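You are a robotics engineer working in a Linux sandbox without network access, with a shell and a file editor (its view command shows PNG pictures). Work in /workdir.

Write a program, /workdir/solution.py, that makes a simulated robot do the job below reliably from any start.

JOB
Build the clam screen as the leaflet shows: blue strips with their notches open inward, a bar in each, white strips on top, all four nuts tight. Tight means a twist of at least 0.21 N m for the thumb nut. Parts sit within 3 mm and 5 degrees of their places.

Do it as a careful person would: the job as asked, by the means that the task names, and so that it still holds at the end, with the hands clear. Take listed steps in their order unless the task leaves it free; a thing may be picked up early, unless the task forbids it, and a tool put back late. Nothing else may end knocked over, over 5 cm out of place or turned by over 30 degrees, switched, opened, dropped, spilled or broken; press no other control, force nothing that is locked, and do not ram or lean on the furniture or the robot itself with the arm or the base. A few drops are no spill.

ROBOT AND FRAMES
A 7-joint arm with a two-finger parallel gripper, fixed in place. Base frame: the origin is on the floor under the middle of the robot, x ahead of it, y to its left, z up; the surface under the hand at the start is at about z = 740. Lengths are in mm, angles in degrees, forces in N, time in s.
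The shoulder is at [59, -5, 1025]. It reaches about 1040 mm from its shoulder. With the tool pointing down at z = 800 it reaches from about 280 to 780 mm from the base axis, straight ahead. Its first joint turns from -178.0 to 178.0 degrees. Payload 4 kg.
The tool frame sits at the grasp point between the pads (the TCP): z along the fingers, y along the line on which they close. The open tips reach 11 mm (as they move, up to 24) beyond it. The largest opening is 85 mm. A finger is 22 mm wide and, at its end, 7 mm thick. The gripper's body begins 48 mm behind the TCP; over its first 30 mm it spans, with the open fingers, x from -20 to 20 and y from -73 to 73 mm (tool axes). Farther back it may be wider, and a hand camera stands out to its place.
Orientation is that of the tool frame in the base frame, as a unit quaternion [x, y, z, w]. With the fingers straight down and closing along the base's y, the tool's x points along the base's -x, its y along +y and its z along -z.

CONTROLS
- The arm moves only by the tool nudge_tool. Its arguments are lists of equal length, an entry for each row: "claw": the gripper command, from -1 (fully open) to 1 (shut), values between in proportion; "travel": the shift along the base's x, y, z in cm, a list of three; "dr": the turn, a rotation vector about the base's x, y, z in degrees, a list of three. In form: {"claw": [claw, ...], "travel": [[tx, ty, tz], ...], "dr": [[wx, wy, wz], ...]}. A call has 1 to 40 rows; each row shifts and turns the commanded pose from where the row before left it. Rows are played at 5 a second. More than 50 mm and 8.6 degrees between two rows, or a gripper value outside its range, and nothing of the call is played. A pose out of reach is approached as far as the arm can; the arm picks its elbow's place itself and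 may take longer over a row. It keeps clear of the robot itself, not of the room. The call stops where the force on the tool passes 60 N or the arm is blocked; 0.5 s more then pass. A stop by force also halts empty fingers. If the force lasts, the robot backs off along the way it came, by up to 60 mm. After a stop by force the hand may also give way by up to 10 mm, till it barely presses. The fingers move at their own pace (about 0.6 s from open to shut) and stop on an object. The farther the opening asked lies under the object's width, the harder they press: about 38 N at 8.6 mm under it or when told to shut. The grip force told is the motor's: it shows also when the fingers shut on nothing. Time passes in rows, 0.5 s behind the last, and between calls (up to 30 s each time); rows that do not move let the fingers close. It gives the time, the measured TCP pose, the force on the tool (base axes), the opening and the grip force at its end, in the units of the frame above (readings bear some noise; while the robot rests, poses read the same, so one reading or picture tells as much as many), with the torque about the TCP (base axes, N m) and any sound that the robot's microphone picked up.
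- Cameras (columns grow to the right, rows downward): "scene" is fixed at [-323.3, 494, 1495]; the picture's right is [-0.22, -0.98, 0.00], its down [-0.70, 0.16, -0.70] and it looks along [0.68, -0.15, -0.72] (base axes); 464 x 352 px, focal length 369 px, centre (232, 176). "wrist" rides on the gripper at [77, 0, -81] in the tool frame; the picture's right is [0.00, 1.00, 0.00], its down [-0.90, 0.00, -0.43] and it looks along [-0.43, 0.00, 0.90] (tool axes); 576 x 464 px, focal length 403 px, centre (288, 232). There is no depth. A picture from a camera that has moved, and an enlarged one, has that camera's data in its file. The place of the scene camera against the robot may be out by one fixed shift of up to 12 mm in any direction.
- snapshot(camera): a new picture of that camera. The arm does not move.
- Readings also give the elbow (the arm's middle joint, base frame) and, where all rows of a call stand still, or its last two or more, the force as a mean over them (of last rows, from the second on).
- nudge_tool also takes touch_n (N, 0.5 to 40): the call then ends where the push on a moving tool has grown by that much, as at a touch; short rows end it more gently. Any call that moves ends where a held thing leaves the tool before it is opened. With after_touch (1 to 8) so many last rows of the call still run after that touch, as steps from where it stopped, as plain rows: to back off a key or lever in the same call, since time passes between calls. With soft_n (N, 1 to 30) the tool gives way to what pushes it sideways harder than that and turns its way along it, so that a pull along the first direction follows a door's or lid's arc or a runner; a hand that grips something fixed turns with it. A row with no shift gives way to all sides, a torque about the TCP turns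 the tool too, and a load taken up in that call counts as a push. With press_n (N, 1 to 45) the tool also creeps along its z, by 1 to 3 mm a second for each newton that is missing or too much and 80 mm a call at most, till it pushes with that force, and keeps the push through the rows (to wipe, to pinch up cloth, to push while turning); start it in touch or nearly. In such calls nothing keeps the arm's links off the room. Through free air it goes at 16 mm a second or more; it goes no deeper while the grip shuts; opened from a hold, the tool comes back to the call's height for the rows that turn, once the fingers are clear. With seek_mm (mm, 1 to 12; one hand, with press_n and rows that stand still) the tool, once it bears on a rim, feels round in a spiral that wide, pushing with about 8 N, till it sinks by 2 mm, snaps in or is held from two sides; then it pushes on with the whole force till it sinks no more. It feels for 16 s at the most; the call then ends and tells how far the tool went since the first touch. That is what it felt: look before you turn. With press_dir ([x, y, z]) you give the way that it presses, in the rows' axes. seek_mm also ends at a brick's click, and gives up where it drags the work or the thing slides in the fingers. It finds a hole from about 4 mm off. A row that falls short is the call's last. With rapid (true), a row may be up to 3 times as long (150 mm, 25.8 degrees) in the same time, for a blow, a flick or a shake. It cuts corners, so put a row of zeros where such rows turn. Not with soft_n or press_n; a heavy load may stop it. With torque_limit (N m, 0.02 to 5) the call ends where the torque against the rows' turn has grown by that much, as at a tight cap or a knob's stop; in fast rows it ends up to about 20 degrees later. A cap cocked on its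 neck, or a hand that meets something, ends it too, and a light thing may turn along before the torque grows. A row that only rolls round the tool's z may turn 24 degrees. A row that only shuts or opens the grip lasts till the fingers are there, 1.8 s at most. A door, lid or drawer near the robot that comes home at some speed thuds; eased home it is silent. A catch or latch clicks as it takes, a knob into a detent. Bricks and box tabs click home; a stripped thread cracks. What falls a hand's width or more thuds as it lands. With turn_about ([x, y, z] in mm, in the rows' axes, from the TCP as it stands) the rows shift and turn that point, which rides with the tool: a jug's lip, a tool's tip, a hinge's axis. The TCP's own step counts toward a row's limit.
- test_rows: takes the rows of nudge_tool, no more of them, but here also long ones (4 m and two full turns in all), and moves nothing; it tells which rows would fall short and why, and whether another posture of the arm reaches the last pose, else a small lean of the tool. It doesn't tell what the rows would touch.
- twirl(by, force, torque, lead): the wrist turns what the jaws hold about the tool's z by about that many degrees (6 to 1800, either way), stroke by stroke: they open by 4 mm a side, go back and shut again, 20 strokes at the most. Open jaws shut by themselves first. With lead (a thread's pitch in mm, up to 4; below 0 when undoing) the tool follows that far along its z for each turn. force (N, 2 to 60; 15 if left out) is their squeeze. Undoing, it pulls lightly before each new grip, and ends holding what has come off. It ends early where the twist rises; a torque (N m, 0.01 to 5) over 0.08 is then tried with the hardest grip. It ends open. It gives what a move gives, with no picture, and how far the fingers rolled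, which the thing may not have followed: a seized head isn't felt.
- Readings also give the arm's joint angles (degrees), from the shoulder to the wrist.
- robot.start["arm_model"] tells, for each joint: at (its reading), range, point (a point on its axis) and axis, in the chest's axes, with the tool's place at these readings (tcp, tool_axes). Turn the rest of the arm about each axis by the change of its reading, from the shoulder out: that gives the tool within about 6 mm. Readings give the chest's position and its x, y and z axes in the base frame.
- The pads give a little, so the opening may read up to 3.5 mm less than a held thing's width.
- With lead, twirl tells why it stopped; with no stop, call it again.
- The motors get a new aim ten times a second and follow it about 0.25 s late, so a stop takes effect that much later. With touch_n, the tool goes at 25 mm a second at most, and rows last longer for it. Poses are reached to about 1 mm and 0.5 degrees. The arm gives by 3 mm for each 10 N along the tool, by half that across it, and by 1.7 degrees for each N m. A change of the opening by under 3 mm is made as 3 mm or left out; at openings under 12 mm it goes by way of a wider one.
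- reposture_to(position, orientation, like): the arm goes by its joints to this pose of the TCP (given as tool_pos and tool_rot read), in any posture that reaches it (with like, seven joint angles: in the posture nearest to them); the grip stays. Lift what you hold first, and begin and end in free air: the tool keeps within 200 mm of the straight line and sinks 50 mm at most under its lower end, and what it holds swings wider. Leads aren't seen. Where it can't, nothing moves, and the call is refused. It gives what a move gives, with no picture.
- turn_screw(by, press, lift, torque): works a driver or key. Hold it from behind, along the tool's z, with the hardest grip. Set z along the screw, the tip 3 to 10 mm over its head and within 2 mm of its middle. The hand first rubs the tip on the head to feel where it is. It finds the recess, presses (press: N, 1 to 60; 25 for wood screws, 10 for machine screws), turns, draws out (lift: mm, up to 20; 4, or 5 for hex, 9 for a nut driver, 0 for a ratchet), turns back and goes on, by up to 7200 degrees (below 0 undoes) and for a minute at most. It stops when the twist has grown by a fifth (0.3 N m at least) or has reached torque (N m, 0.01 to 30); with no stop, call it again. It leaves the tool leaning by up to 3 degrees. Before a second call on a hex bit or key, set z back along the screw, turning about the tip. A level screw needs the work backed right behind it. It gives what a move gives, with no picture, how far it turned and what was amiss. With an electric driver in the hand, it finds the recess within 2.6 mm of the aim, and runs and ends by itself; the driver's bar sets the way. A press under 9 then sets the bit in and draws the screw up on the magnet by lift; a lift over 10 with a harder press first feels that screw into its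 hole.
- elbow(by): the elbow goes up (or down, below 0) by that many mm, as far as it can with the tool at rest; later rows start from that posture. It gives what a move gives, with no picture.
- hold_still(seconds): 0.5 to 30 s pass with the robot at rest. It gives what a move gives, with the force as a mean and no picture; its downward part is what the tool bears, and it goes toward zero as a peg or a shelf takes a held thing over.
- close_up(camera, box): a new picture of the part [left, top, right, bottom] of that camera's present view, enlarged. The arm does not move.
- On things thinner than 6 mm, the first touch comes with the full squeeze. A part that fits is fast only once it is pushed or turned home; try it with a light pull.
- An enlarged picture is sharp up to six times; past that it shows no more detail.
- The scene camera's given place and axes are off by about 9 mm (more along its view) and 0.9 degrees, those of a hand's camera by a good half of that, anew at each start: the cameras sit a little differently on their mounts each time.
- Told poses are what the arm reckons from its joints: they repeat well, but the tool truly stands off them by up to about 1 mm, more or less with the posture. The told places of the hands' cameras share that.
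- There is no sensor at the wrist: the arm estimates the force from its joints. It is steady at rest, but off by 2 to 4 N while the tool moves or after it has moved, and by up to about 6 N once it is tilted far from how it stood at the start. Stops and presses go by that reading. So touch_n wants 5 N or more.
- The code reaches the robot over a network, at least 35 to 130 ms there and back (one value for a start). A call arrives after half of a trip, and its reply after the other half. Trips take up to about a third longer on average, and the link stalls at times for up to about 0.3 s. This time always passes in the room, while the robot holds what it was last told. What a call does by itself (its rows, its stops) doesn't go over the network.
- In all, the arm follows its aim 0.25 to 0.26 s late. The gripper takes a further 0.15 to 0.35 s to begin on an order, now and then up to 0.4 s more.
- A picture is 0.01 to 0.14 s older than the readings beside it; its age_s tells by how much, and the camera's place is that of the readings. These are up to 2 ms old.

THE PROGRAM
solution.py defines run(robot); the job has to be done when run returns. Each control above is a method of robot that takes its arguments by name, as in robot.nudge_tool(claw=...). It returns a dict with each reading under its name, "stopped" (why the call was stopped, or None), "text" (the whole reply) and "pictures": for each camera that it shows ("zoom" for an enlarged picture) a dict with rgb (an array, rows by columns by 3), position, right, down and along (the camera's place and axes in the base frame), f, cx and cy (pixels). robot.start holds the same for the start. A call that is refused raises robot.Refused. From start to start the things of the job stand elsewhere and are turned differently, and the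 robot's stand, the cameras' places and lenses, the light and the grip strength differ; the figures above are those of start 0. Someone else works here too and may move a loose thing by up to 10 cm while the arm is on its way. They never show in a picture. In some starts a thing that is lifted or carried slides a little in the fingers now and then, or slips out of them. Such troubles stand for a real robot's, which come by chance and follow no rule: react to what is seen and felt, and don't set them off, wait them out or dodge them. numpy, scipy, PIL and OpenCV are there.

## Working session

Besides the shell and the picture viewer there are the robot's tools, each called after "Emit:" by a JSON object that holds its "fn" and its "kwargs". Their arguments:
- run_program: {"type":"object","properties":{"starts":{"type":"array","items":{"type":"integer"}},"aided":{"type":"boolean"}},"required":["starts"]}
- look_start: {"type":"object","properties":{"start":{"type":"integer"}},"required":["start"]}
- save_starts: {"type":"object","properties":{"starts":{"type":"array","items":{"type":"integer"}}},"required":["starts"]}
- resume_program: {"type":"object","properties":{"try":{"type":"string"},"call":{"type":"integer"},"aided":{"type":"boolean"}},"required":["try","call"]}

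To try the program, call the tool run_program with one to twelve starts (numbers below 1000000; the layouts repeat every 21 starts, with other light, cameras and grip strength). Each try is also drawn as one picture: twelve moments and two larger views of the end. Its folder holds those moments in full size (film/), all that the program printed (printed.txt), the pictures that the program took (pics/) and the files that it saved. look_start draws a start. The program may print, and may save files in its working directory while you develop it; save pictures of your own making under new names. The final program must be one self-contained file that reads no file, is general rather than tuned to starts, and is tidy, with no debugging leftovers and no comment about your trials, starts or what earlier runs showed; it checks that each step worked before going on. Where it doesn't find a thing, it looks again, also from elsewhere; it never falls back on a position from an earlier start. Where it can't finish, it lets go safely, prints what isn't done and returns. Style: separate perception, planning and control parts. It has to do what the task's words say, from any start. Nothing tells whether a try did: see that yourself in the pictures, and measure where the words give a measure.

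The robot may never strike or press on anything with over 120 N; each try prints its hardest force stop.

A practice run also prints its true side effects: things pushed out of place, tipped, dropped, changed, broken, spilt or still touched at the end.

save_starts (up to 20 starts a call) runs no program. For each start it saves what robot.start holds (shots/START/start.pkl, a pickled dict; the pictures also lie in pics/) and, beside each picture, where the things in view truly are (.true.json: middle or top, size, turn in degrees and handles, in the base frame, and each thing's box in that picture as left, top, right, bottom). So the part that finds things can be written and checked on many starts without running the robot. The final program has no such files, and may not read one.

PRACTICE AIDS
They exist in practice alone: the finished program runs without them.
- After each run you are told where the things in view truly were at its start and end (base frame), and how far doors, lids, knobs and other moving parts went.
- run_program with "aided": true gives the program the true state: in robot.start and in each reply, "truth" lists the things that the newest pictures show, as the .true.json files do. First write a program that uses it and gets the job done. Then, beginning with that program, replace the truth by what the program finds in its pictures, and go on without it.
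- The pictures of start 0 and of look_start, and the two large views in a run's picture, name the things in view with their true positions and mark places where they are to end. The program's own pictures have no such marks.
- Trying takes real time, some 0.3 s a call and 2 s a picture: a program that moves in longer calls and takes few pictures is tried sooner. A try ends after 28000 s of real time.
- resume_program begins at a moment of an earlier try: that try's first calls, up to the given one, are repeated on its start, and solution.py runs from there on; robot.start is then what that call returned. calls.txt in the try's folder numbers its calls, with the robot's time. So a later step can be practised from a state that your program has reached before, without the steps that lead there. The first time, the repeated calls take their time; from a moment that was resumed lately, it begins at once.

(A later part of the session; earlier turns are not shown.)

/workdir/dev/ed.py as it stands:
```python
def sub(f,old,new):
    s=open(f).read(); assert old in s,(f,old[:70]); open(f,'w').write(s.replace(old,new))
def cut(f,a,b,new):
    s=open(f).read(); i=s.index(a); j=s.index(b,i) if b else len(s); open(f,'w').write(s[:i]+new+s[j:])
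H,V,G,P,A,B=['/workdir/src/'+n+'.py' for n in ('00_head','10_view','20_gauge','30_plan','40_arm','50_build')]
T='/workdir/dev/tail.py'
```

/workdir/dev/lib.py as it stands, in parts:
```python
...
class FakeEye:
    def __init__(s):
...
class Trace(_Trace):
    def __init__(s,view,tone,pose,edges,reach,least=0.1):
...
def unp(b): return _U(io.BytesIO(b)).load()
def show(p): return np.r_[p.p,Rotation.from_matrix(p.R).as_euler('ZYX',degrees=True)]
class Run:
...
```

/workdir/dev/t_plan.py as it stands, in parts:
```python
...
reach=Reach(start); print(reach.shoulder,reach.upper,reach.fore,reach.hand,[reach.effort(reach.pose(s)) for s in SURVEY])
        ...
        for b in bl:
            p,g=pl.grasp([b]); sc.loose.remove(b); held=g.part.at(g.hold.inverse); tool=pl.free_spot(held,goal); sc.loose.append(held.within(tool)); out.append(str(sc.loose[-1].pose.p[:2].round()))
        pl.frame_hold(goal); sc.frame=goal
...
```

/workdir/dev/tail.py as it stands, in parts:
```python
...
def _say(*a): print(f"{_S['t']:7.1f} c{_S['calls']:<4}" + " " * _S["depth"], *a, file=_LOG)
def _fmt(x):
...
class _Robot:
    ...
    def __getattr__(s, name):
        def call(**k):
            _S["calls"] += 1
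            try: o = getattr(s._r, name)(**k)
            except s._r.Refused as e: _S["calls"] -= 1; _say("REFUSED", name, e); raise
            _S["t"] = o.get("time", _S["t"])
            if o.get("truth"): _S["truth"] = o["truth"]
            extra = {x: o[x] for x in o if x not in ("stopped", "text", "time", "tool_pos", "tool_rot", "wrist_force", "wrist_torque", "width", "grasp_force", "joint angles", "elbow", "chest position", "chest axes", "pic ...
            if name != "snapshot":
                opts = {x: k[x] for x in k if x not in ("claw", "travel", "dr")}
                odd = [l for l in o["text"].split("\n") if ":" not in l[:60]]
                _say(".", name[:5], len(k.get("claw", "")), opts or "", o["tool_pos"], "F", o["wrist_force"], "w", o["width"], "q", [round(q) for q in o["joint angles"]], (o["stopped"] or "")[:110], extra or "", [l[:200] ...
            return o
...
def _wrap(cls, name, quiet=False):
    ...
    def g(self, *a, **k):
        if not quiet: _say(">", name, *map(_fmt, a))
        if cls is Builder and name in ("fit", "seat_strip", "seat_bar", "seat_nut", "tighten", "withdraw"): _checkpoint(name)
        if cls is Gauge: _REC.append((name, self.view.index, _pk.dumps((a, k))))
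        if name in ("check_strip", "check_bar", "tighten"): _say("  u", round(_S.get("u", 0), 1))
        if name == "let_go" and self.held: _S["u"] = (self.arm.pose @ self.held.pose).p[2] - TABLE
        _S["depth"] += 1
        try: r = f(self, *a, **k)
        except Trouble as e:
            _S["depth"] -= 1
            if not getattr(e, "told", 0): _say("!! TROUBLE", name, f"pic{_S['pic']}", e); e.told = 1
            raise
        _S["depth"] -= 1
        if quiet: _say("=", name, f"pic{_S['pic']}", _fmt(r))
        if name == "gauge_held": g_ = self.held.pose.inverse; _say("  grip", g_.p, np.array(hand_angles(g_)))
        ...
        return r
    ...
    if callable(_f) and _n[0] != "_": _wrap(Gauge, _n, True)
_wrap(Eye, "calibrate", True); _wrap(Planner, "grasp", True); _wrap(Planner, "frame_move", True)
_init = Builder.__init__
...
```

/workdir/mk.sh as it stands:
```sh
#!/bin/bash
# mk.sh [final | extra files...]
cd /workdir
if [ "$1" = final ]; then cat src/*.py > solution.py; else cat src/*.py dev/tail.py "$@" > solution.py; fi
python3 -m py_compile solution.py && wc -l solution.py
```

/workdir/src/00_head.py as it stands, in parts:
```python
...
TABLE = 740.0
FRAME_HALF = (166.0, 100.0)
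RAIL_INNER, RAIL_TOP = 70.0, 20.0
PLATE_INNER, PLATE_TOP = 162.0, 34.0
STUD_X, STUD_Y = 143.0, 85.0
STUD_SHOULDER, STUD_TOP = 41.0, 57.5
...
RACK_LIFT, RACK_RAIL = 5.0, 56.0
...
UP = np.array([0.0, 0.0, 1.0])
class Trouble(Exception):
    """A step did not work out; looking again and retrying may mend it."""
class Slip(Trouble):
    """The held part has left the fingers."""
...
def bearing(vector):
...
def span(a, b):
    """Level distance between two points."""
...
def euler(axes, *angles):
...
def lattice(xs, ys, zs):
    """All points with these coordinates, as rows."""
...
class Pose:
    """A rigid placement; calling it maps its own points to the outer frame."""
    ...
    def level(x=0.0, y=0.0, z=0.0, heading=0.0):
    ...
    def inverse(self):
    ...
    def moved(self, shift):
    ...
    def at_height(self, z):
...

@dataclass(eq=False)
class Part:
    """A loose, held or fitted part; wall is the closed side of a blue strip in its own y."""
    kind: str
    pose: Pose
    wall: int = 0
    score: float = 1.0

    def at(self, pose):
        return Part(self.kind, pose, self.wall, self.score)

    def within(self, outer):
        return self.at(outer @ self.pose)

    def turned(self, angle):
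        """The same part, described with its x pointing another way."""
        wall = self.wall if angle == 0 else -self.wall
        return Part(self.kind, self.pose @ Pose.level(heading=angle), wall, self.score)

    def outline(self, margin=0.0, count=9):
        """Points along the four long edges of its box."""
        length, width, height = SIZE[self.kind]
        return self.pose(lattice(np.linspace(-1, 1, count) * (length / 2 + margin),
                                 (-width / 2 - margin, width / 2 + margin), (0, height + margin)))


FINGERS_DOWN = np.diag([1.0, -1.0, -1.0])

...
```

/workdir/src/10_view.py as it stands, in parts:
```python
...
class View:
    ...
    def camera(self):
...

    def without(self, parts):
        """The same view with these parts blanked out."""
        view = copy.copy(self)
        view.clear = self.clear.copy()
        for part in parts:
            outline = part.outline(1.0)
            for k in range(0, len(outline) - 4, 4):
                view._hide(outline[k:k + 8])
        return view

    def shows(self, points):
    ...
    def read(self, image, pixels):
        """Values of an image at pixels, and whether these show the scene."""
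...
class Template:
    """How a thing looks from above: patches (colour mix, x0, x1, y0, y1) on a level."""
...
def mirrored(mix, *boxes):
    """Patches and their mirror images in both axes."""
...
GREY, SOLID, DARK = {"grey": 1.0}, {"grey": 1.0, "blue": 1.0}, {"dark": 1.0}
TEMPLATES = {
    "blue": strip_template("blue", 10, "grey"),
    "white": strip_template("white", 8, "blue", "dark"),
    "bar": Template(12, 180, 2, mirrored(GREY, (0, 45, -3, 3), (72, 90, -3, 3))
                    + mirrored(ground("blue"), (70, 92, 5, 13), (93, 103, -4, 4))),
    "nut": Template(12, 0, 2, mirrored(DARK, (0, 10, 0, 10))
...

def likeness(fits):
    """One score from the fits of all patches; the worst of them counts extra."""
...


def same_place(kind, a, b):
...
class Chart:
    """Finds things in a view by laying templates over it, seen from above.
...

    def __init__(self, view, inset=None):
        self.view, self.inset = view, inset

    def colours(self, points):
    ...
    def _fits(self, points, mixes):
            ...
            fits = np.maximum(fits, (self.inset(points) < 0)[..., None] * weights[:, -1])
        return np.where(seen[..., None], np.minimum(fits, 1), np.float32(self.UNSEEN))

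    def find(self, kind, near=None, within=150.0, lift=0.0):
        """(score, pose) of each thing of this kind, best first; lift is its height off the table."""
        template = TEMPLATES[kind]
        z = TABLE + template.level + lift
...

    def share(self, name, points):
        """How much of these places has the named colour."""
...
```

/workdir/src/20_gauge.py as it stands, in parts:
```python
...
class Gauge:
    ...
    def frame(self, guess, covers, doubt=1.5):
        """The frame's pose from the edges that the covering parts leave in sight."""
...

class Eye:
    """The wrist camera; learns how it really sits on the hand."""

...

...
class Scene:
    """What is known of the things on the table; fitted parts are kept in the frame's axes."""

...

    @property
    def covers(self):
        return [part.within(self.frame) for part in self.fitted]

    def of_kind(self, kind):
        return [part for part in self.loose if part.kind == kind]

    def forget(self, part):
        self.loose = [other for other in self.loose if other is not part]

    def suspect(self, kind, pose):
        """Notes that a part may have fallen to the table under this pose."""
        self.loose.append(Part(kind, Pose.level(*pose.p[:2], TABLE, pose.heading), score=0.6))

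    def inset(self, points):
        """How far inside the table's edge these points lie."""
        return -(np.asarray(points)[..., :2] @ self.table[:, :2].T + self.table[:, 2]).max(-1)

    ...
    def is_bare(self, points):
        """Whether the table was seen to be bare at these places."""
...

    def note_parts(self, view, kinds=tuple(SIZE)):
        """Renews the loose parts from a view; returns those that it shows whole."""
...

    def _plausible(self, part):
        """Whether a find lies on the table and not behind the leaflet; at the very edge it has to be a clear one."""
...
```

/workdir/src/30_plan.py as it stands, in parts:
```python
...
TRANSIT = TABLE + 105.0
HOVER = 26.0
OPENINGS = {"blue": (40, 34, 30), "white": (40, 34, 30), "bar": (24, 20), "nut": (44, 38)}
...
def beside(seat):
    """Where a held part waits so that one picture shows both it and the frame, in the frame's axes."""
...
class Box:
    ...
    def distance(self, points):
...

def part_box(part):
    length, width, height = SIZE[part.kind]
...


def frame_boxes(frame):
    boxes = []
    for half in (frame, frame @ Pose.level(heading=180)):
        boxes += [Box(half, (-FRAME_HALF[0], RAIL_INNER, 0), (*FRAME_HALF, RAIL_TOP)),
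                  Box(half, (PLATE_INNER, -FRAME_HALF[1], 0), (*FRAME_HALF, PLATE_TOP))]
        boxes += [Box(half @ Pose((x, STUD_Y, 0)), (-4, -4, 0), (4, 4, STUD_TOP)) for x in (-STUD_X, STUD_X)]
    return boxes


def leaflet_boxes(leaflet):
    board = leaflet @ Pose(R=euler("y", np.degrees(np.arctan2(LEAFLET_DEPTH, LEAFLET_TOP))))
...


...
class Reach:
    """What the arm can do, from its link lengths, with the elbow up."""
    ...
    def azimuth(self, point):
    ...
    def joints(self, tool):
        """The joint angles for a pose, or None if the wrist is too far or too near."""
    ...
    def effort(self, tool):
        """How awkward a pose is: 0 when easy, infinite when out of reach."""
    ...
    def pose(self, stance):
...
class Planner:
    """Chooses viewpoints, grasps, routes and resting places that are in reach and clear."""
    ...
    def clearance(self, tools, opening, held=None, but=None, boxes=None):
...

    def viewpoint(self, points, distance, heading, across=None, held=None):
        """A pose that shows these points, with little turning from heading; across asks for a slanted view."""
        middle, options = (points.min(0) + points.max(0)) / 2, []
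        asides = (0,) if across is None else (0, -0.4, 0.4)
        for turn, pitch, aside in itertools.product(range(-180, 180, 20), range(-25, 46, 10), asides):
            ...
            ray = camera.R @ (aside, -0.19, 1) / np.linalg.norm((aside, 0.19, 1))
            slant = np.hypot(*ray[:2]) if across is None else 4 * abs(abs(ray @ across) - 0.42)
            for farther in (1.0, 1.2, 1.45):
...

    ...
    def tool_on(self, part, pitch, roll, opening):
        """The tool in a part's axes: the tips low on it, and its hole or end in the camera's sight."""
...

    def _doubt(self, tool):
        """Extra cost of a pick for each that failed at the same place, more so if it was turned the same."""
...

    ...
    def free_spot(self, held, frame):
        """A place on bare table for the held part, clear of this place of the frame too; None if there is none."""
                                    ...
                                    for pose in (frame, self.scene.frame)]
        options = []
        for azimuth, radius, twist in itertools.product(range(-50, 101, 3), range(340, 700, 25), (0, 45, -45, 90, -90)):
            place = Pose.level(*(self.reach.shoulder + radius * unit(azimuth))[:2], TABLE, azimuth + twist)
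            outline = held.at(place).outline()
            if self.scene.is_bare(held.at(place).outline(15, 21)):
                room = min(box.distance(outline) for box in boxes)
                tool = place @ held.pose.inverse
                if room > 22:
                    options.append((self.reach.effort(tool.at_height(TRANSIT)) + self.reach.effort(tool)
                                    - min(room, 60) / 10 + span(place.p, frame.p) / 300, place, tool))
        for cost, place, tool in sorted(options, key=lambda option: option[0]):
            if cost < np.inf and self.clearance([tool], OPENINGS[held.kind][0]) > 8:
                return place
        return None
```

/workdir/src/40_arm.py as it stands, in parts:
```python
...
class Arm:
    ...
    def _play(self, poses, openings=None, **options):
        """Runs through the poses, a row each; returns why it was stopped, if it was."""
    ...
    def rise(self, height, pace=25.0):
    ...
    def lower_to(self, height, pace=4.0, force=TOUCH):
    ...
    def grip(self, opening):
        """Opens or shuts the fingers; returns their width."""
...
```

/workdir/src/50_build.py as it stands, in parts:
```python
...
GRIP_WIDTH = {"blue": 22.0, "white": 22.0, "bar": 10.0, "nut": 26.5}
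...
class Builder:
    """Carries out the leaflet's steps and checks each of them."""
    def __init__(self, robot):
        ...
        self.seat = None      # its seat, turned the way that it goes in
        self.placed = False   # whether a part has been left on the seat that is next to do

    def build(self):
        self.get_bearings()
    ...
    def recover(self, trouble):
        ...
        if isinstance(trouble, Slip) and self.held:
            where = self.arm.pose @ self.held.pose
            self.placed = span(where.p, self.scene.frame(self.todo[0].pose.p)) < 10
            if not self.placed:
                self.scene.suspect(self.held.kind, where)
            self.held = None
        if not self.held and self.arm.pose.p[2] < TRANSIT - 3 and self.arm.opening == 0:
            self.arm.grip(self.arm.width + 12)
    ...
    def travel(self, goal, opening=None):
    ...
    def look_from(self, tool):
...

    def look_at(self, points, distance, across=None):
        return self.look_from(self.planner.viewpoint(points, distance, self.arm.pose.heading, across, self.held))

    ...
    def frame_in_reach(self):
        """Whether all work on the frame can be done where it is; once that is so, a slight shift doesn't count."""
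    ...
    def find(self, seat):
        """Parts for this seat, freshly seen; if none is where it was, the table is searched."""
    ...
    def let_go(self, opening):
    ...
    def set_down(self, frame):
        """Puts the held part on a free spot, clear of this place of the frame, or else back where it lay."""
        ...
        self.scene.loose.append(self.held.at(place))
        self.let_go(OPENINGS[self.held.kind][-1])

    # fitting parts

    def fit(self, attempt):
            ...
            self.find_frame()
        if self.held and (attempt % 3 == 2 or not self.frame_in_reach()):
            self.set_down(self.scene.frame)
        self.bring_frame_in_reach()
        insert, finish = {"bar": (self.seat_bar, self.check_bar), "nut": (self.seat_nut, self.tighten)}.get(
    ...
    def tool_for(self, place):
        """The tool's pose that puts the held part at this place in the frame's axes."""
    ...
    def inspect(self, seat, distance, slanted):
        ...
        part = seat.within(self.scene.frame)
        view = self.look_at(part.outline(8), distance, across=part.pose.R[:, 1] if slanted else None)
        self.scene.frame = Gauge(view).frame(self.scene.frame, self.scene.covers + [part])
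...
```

View /tmp/a.png

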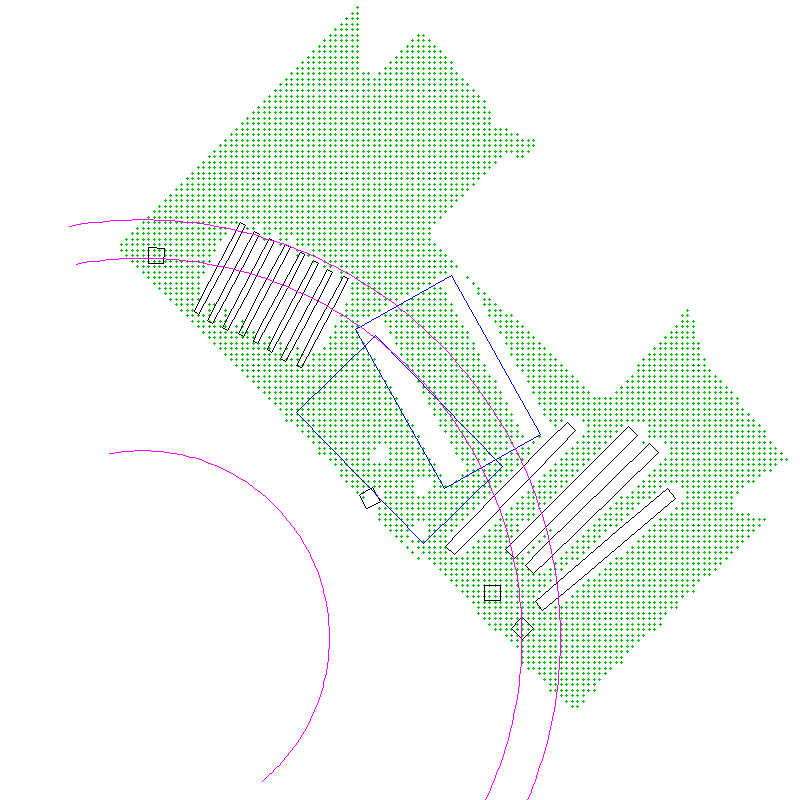

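```bash
cd /workdir && cat > /tmp/e.py <<'E'
exec(open('/workdir/dev/ed.py').read())
cut(P,'        options = []\n        for azimuth, radius, twist in','        for cost, place, tool in sorted','''        options = []
        for spot, twist in itertools.product(self.scene.bare.data, (0, 45, -45, 90, -90)):
            if not 330 < span(spot, self.reach.shoulder) < 770:
                continue
            place = Pose.level(*spot, TABLE, self.reach.azimuth(np.r_[spot, 0]) + twist)
            outline, tool = held.at(place).outline(), place @ held.pose.inverse
            inset = self.scene.inset(outline).min()
            if inset > 8 and self.scene.is_bare(held.at(place).outline(8, 21)):
                room = min(box.distance(outline) for box in boxes)
                if room > 12:
                    cost = self.reach.effort(tool.at_height(TRANSIT)) + self.reach.effort(tool)
                    cost += span(place.p, frame.p) / 300 - min(room, 45) / 8 - min(inset, 35) / 8
                    options.append((cost, place, tool))
''')
sub('/workdir/dev/t_plan.py','tool=pl.free_spot(held,goal); sc.loose.append(held.within(tool))','sc.loose.append(held.at(pl.free_spot(held,goal)))')
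E
python3 /tmp/e.py; cat > /tmp/q.py <<'E'
exec(open('/workdir/dev/lib.py').read())
R=Run('022_start69'); st=unp(R.log['check'][-1][2]); sc=Scene(); sc.__dict__.update(st['scene']); reach=Reach.__new__(Reach); reach.__dict__.update(st['reach'])
pl=Planner(sc,FakeEye(),reach); goal=Pose.level(526.3,355.8,740,134.3); nuts=sc.of_kind('nut'); sc.loose=[p for p in sc.loose if p.kind!='nut']
for k in range(7):
    held=Part('nut',pl.tool_on(nuts[0],0,0,44).inverse); t=time.process_time(); pl_=pl.free_spot(held,goal); print(pl_ and show(pl_)[:4],round(time.process_time()-t,1))
    if pl_: sc.loose.append(held.at(pl_))
sc.loose=[p for p in sc.loose if p.kind!='nut']
for kind in ('bar','blue'):
    held=Part(kind,pl.tool_on(sc.of_kind(kind)[0],0,0,30).inverse); t=time.process_time(); pl_=pl.free_spot(held,goal); print(kind,pl_ and show(pl_)[:4],round(time.process_time()-t,1))
E
python3 /tmp/q.py
```

```text
[680.   100.   740.     9.17] 3.6
[130.   680.   740.    84.11] 3.5
[730.    50.   740.     4.28] 3.5
[330.   450.   740.    59.02] 3.6
[410.   520.   740.   146.05] 3.7
[700.   170.   740.   -30.12] 3.7
[740.   100.   740.    53.37] 3.7
bar [730.    30.   740.   -42.43] 1.5
blue None 1.0
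```

```bash
cd /workdir && cp -r src /tmp/src_before_rescue && cat > /tmp/e.py <<'E'
exec(open('/workdir/dev/ed.py').read())
# geometry: boxes
cut(P,'@dataclass\nclass Box:','def frame_boxes','')
cut(P,'def frame_boxes','def leaflet_boxes','''def frame_boxes(frame):
    boxes = end_plates(frame)
    for half in (frame, frame @ Pose.level(heading=180)):
        boxes.append(Box(half, (-FRAME_HALF[0], RAIL_INNER, 0), (*FRAME_HALF, RAIL_TOP)))
        boxes += [Box(half @ Pose((x, STUD_Y, 0)), (-4, -4, 0), (4, 4, STUD_TOP)) for x in (-STUD_X, STUD_X)]
    return boxes


''')
sub(P,'part_box(part)','part.box')
sub(H,'''@dataclass(eq=False)
class Part:''','''@dataclass
class Box:
    pose: Pose
    low: tuple
    high: tuple

    def distance(self, points):
        local = self.pose.inverse(points)
        gap = np.maximum(self.low - local, local - self.high)
        return float((np.linalg.norm(np.maximum(gap, 0), axis=-1) + np.minimum(gap.max(-1), 0)).min())

    def outline(self, margin=0.0, count=9):
        """Points along its four edges in x, with a margin on all sides but the lower."""
        (x0, y0, z0), (x1, y1, z1) = np.subtract(self.low, (margin, margin, 0)), np.add(self.high, margin)
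        return self.pose(lattice(np.linspace(x0, x1, count), (y0, y1), (z0, z1)))


def end_plates(frame):
    return [Box(frame @ Pose.level(heading=heading), (PLATE_INNER, -FRAME_HALF[1], 0), (*FRAME_HALF, PLATE_TOP))
            for heading in (0, 180)]


@dataclass(eq=False)
class Part:''')
cut(H,'''    def outline(self, margin=0.0, count=9):
        """Points along the four long''','FINGERS_DOWN =','''    @property
    def box(self):
        length, width, height = SIZE[self.kind]
        return Box(self.pose, (-length / 2, -width / 2, 0), (length / 2, width / 2, height))

    @property
    def axis(self):
        """The two ends of the line through its middle."""
        length, _, height = SIZE[self.kind]
        return self.pose(lattice((-length / 2, length / 2), 0, height / 2))

    def outline(self, margin=0.0, count=9):
        return self.box.outline(margin, count)


''')
# templates
sub(V,'''def likeness(fits):''','''def fallen_template(kind, mix, others, half_width, slack):
    """A part that may lie on anything, and at any height: its colour, with others all round."""
    length, _, height = SIZE[kind]
    end = length / 2
    return Template(height / 2, 180, 2, mirrored(mix, (0, end / 2, -half_width, half_width),
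                                                 (end / 2, end - slack, -half_width, half_width))
                    + mirrored(others, (0, end - slack, half_width, half_width + 6),
                               (end + slack, end + slack + 10, -half_width, half_width)), 0.56)


ANYTHING = dict.fromkeys(("green", "blue", "grey", "off table"), 1.0)
FALLEN = {
    "blue": fallen_template("blue", {"blue": 1.0}, {**ANYTHING, "blue": 0.0}, 12, 7),
    "white": fallen_template("white", {"white": 1.0}, {**ANYTHING, "white": -1.0}, 11.5, 7),
    "bar": fallen_template("bar", GREY, {**ANYTHING, "grey": 0.0}, 4.2, 4),
    "nut": Template(8.5, 0, 2, mirrored(DARK, (0, 10, 0, 10))
                    + mirrored({**ANYTHING, "dark": -1.0}, (15, 21, -6, 6), (-6, 6, 15, 21), (11, 17, 11, 17)), 0.6),
}


def likeness(fits):''')
sub(V,'''    def __init__(self, view, inset=None):
        self.view, self.inset = view, inset
''','''    def __init__(self, view, inset=None, templates=TEMPLATES):
        self.view, self.inset, self.templates = view, inset, templates
''')
sub(V,'template = TEMPLATES[kind]','template = self.templates[kind]')
sub(V,'np.minimum(fits, 1)','np.clip(fits, 0, 1)')
sub(V,'''    def without(self, parts):
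        """The same view with these parts blanked out."""''','''    def without(self, things):
        """The same view with these parts or boxes blanked out."""''')
sub(V,'''        for part in parts:
            outline = part.outline(1.0)''','''        for thing in things:
            outline = thing.outline(1.0)''')
# scene
sub(G,'''class Eye:''','''def triangulate(sightings):
    """A part's place in space from (view, level part) pairs, the first from above and the others from its sides."""
    view, first = sightings[0]
    local, length = first.pose.inverse, SIZE[first.kind][0]
    eyes = local([view.camera.p for view, _ in sightings])
    normals = np.array([np.cross(*(local(part.axis) - eye)) for eye, (_, part) in zip(eyes, sightings)])
    normals /= np.linalg.norm(normals, axis=1)[:, None]
    near, far = (np.r_[x, np.linalg.lstsq(normals[:, 1:], (normals * (eyes - (x, 0, 0))).sum(1), rcond=None)[0]]
                 for x in (-length / 2, length / 2))
    half, middle, along = SIZE[first.kind][2] / 2, (near + far) / 2, (far - near) / np.linalg.norm(far - near)
    rises = np.array([near[2], far[2]]) - half
    middle[0] = ((eyes[0, 0] - (near[0], far[0])) * rises).mean() / (eyes[0, 2] - half)
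    turn = euler("ZY", bearing(along), -np.degrees(np.arcsin(along[2])))
    return first.at(first.pose @ Pose(middle, turn) @ Pose(-half * UP))


class Eye:''')
cut(G,'    def suspect(self','    def inset(self','')
cut(G,'    def note_parts(self','    def _plausible','''    def parts_in(self, view, kind):
        """The parts of this kind that are seen to lie flat on the table or in the rack."""
        chart = Chart(view.without(self.covers), self.inset)
        parts = [Part(kind, pose, 0, score) for score, pose in chart.find(kind)]
        for part in parts:
            if kind == "bar" and chart.share("grey", part.pose(lattice((-RACK_RAIL, RACK_RAIL), (-11, 11), 10))) > 0.6:
                part.pose = part.pose.moved(RACK_LIFT * UP)
        return [part for part in parts if self._plausible(part)]

    def note_parts(self, view):
        """Renews the loose parts from a view; returns those that it shows whole."""
        view, whole = view.without(self.covers), []
        self.loose = [part for part in self.loose if not view.shows(part.outline(4))]
        for part in (part for kind in SIZE for part in self.parts_in(view, kind)):
            twins = [other for other in self.of_kind(part.kind) if same_place(part.kind, other.pose, part.pose)]
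            shown = view.shows(part.outline(4))
            if shown or all(part.score > twin.score for twin in twins):
                self.loose = [other for other in self.loose if other not in twins] + [part]
                whole += [part] * shown
        return whole

    def stranger_in(self, view, lost, within):
        """The part near lost that is none of the known ones, as it would lie if level; None if there is none."""
        known = [part for part in self.loose + self.covers if part.kind == lost.kind]
        chart = Chart(view.without(known + end_plates(self.frame) * (lost.kind == "bar")), self.inset, FALLEN)
        parts = [Part(lost.kind, pose, 0, score)
                 for lift in (0, 18, 36) for score, pose in chart.find(lost.kind, lost.pose.p, within, lift)]
        parts = [part for part in parts if self._plausible(part) and not self._is_rack(part)]
        return max(parts, key=lambda part: part.score, default=None)

    def _is_rack(self, part):
        """Whether a find is one of the rails that the loose bars lie on."""
        ends = [bar.pose.inverse(part.axis)[:, 0] for bar in self.of_kind("bar") if bar.pose.p[2] > TABLE + 1]
        return part.kind == "bar" and any(np.abs(xs - side * RACK_RAIL).max() < 20 for xs in ends for side in (-1, 1))

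''')
# planner
sub(P,'''    def viewpoint(self, points, distance, heading, across=None, held=None):
        """A pose that shows these points, with little turning from heading; across asks for a slanted view."""''',
'''    def viewpoint(self, points, distance, heading, slants=(), held=None):
        """A pose that shows these points with little turning from heading: from above, or along one of slants."""''')
sub(P,'asides = (0,) if across is None else (0, -0.4, 0.4)','asides = (0, -0.4, 0.4) if slants else (0,)')
sub(P,'slant = np.hypot(*ray[:2]) if across is None else 4 * abs(abs(ray @ across) - 0.42)','slant = min((4 * abs(ray @ way - 0.42) for way in slants), default=np.hypot(*ray[:2]))')
sub(P,'''    def _doubt(self, tool):''','''    def rough_grasp(self, part):
        """The tool pose and opening that have the most room for taking a part that lies anyhow."""
        is_nut, options = part.kind == "nut", []
        shifts = (0,) if is_nut else np.linspace(-0.24, 0.24, 9) * SIZE[part.kind][0]
        for turn, shift, pitch, opening in itertools.product(
                range(0, 360, 30 if is_nut else 180), shifts, (0, -10, 10, -20, 20), OPENINGS[part.kind]):
            hold = self.tool_on(part, pitch, 0, opening)
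            tool = part.turned(turn).pose @ (hold if is_nut else hold.moved((shift - hold.p[0], 0, 0)))
            cost = max(self.reach.effort(tool), self.reach.effort(tool.at_height(TRANSIT)))
            if cost < np.inf:
                room = self.clearance([tool.moved(rise * UP) for rise in (0, 8, HOVER)], opening)
                cost += abs(pitch) / 10 + abs(shift) / 40 - opening / 10 - min(room, 5) + self._doubt(tool)
                options.append((cost, tool, opening))
        if not options:
            raise Trouble(f"can't reach the fallen {part.kind} part")
        return min(options, key=lambda option: option[0])[1:]

    def _doubt(self, tool):''')
# builder
sub(B,'''        self.placed = False   # whether''','''        self.lost = None      # a part that has fallen, about where it should be
        self.placed = False   # whether''')
sub(B,'''            where = self.arm.pose @ self.held.pose
            self.placed = span(where.p, self.scene.frame(self.todo[0].pose.p)) < 10
            if not self.placed:
                self.scene.suspect(self.held.kind, where)
            self.held = None
''','''            part, self.held = self.held.within(self.arm.pose), None
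            self.placed = part.kind == self.todo[0].kind and span(part.pose.p, self.scene.frame(self.todo[0].pose.p)) < 10
            if not self.placed:
                self.lost = part.at(Pose.level(*part.pose.p[:2], TABLE, part.pose.heading))
''')
sub(B,'''    def look_at(self, points, distance, across=None):
        return self.look_from(self.planner.viewpoint(points, distance, self.arm.pose.heading, across, self.held))''','''    def look_at(self, points, distance, slants=()):
        return self.look_from(self.planner.viewpoint(points, distance, self.arm.pose.heading, slants, self.held))''')
sub(B,'''        view = self.look_at(part.outline(8), distance, across=part.pose.R[:, 1] if slanted else None)''','''        view = self.look_at(part.outline(8), distance, [side * part.pose.R[:, 1] for side in (-1, 1) if slanted])''')
sub(B,'''        self.placed = False
        self.scene.suspect(seat.kind, self.scene.frame @ seat.pose)
''','''        self.placed, self.lost = False, seat.within(self.scene.frame)
''')
sub(B,'''    # fitting parts
''','''    # fallen parts

    def retrieve(self):
        """Finds where the lost part has landed; unless it lies flat and in the open, moves it to a free spot."""
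        sightings = self.sight_lost()
        if sightings:
            part = triangulate(sightings)
            flat = [other for other in self.scene.parts_in(sightings[0][0], part.kind)
                    if span(other.pose.p, part.pose.p) < 10 and np.abs(other.axis - part.axis)[:, 2].max() < 4.5]
            self.scene.loose += flat[:1]
            if not flat:
                self.grab(part)
                self.set_down(self.scene.frame)
        self.lost = None

    def sight_lost(self):
        """Views of the lost part from above and from its sides, each with the part as seen; none if it isn't near."""
        view = self.look_at(self.lost.outline(80), 340)
        first = self.scene.stranger_in(view, self.lost, 170)
        if first is None:
            return []
        self.lost, sightings = first, [(view, first)]
        for side in (-1, 1):
            view = self.look_at(first.outline(20), 270, [side * first.pose.R[:, 1]])
            if part := self.scene.stranger_in(view, first, 36):
                sightings.append((view, part))
        if np.ptp([first.pose.inverse(view.camera.p)[1] for view, _ in sightings]) < 60:
            raise Trouble(f"can't make out how the fallen {first.kind} part lies")
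        return sightings

    def grab(self, part):
        """Takes hold of a part whose pose is only roughly known."""
        tool, opening = self.planner.rough_grasp(part)
        self.planner.failed_picks.append(tool)
        self.travel(tool.moved(HOVER * UP), opening)
        self.arm.lower_to(tool.p[2] - 1, pace=3)
        held = part.within(self.arm.pose.inverse)
        if not 6 < self.arm.grip(0) < GRIP_WIDTH[part.kind] + 4:
            raise Trouble(f"missed the fallen {part.kind} part")
        self.held = held
        self.arm.rise(30, pace=8)

    # fitting parts
''')
sub(B,'''        if self.held and (attempt % 3 == 2 or not self.frame_in_reach()):
            self.set_down(self.scene.frame)
''','''        if self.held and (attempt % 3 == 2 or self.lost or not self.frame_in_reach()):
            self.set_down(self.scene.frame)
        elif self.lost:
            self.retrieve()
''')
sub(B,'''                self.grab(part)
                self.set_down(self.scene.frame)
        self.lost = None
''','''                self.grab(part)
                self.set_down(self.scene.frame)
        self.lost = None
''')
sub(B,'''        self.let_go(OPENINGS[self.held.kind][-1])
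''','''        self.let_go(OPENINGS[self.held.kind][-1])
        self.lost = None
''')
sub(T,'_wrap(Eye, "calibrate", True);','''_tri = triangulate
def triangulate(s):
    r = _tri(s); _REC.append(("tri", s[0][0].index, _pk.dumps((([(v.index, p) for v, p in s], r), {}))))
    _say("= triangulate", [(v.index, round(p.score, 2)) for v, p in s], _fmt(r), r.axis[:, 2] - TABLE, "truth", sorted([(round(span(t["centre"], r.pose.p)), t["centre"], t["yaw"]) for t in _S.get("last") or []])[:1]); return r
_wrap(Scene, "stranger_in", True); _wrap(Eye, "calibrate", True);''')
sub(T,'''_S["truth"] = o["truth"]''','''_S["truth"] = _S["last"] = o["truth"]''')
sub(T,'"tighten", "withdraw"','"tighten", "withdraw", "retrieve"')
E
python3 /tmp/e.py; cat > /tmp/x7.py <<'E'

_lu = Builder.line_up; _DROP = dict(n=0, done=set())
def _line_up(self):
    key = len(self.todo)
    if key not in _DROP["done"]:
        _DROP["done"].add(key); arm = self.arm; _DROP["n"] += 1
        route = self.planner.route(arm.aim, arm.joints[6], self.tool_for(beside(self.seat)), arm.width, self.held)
        r = (5, 6, 4, 7, 5, 3, 6)[_DROP["n"] % 7]; route = (route + route[-1:] * 9)[:r + 1]
        arm._play(route, [0] * (r - 2) + [arm.width + 14] * 3); arm.grip(0); _say("EXP drop", self.held.kind, r)
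        raise Slip("test drop")
    _lu(self)
Builder.line_up = _line_up
Builder.tighten = lambda self, seat: None
E
./mk.sh /tmp/x7.py; python3 dev/t_find.py 022
```

```text
1939 solution.py
022_start46 [2, 2, 8, 4] [2, 2, 8, 4] [0.97, 0.95, 0.88, 0.94] 18
022_start50 [2, 2, 8, 4] [2, 2, 8, 4] [0.93, 0.96, 0.93, 0.96] 18
022_start59 [2, 2, 8, 4] [2, 2, 8, 4] [0.87, 0.95, 0.91, 0.95] 18
022_start69 [2, 2, 8, 4] [2, 2, 8, 4] [0.96, 0.94, 0.92, 0.92] 18
```

Emit:
{"fn": "run_program", "kwargs": {"starts": [22], "aided": true}}

```text
start 22: the program ran to its end; ended at 223 s after 117 calls; force stops 0; side effects: none; picture: runs/023_start22/film.png
truly, at the start (base frame, mm): screen frame middle [507.0, 374.0, 769.0], turned -51.0 degrees; steel bar middle [249.0, 734.0, 750.0], turned -70.0 degrees; steel bar middle [257.0, 705.0, 750.0], turned -70.0 degrees; steel bar middle [268.0, 677.0, 750.0], turned -70.0 degrees; steel bar middle [281.0, 650.0, 750.0], turned -70.0 degrees; steel bar middle [292.0, 622.0, 750.0], turned -70.0 degrees; steel bar middle [300.0, 593.0, 750.0], turned -70.0 degrees; steel bar middle [307.0, 564.0, 750.0], turned -70.0 degrees; steel bar middle [319.0, 536.0, 750.0], turned -70.0 degrees; notched strip middle [606.0, 156.0, 748.0], turned 41.0 degrees; clamp strip middle [726.0, 105.0, 745.0], turned 44.0 degrees; notched strip middle [684.0, 154.0, 748.0], turned 47.0 degrees; clamp strip middle [837.0, 57.0, 745.0], turned 47.0 degrees; thumb nut middle [250.0, 437.0, 748.0], turned 81.0 degrees; thumb nut middle [277.0, 313.0, 748.0], turned 28.0 degrees; thumb nut middle [256.0, 367.0, 748.0], turned 106.0 degrees
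truly, at the end (base frame, mm): screen frame middle [507.0, 374.0, 769.0], turned -51.0 degrees; steel bar middle [249.0, 734.0, 750.0], turned -70.0 degrees; steel bar middle [257.0, 705.0, 750.0], turned -70.0 degrees; steel bar middle [268.0, 677.0, 750.0], turned -70.0 degrees; steel bar middle [281.0, 650.0, 750.0], turned -70.0 degrees; steel bar middle [292.0, 622.0, 750.0], turned -70.0 degrees; steel bar middle [300.0, 593.0, 750.0], turned -70.0 degrees; steel bar middle [307.0, 564.0, 750.0], turned -70.0 degrees; steel bar middle [319.0, 536.0, 750.0], turned -70.0 degrees; notched strip middle [440.0, 321.0, 768.0], turned 129.0 degrees; clamp strip middle [726.0, 105.0, 745.0], turned 44.0 degrees; notched strip middle [663.0, 234.0, 748.0], turned 34.0 degrees; clamp strip middle [837.0, 57.0, 745.0], turned 47.0 degrees; thumb nut middle [250.0, 437.0, 748.0], turned 81.0 degrees; thumb nut middle [277.0, 313.0, 748.0], turned 28.0 degrees; thumb nut middle [256.0, 367.0, 748.0], turned 106.0 degrees
Not finished: there is no place to look from. Still to fit: blue, bar, bar, bar, bar, bar, bar, bar, bar, white, white, nut, nut, nut, nut.
troubles: 11
```

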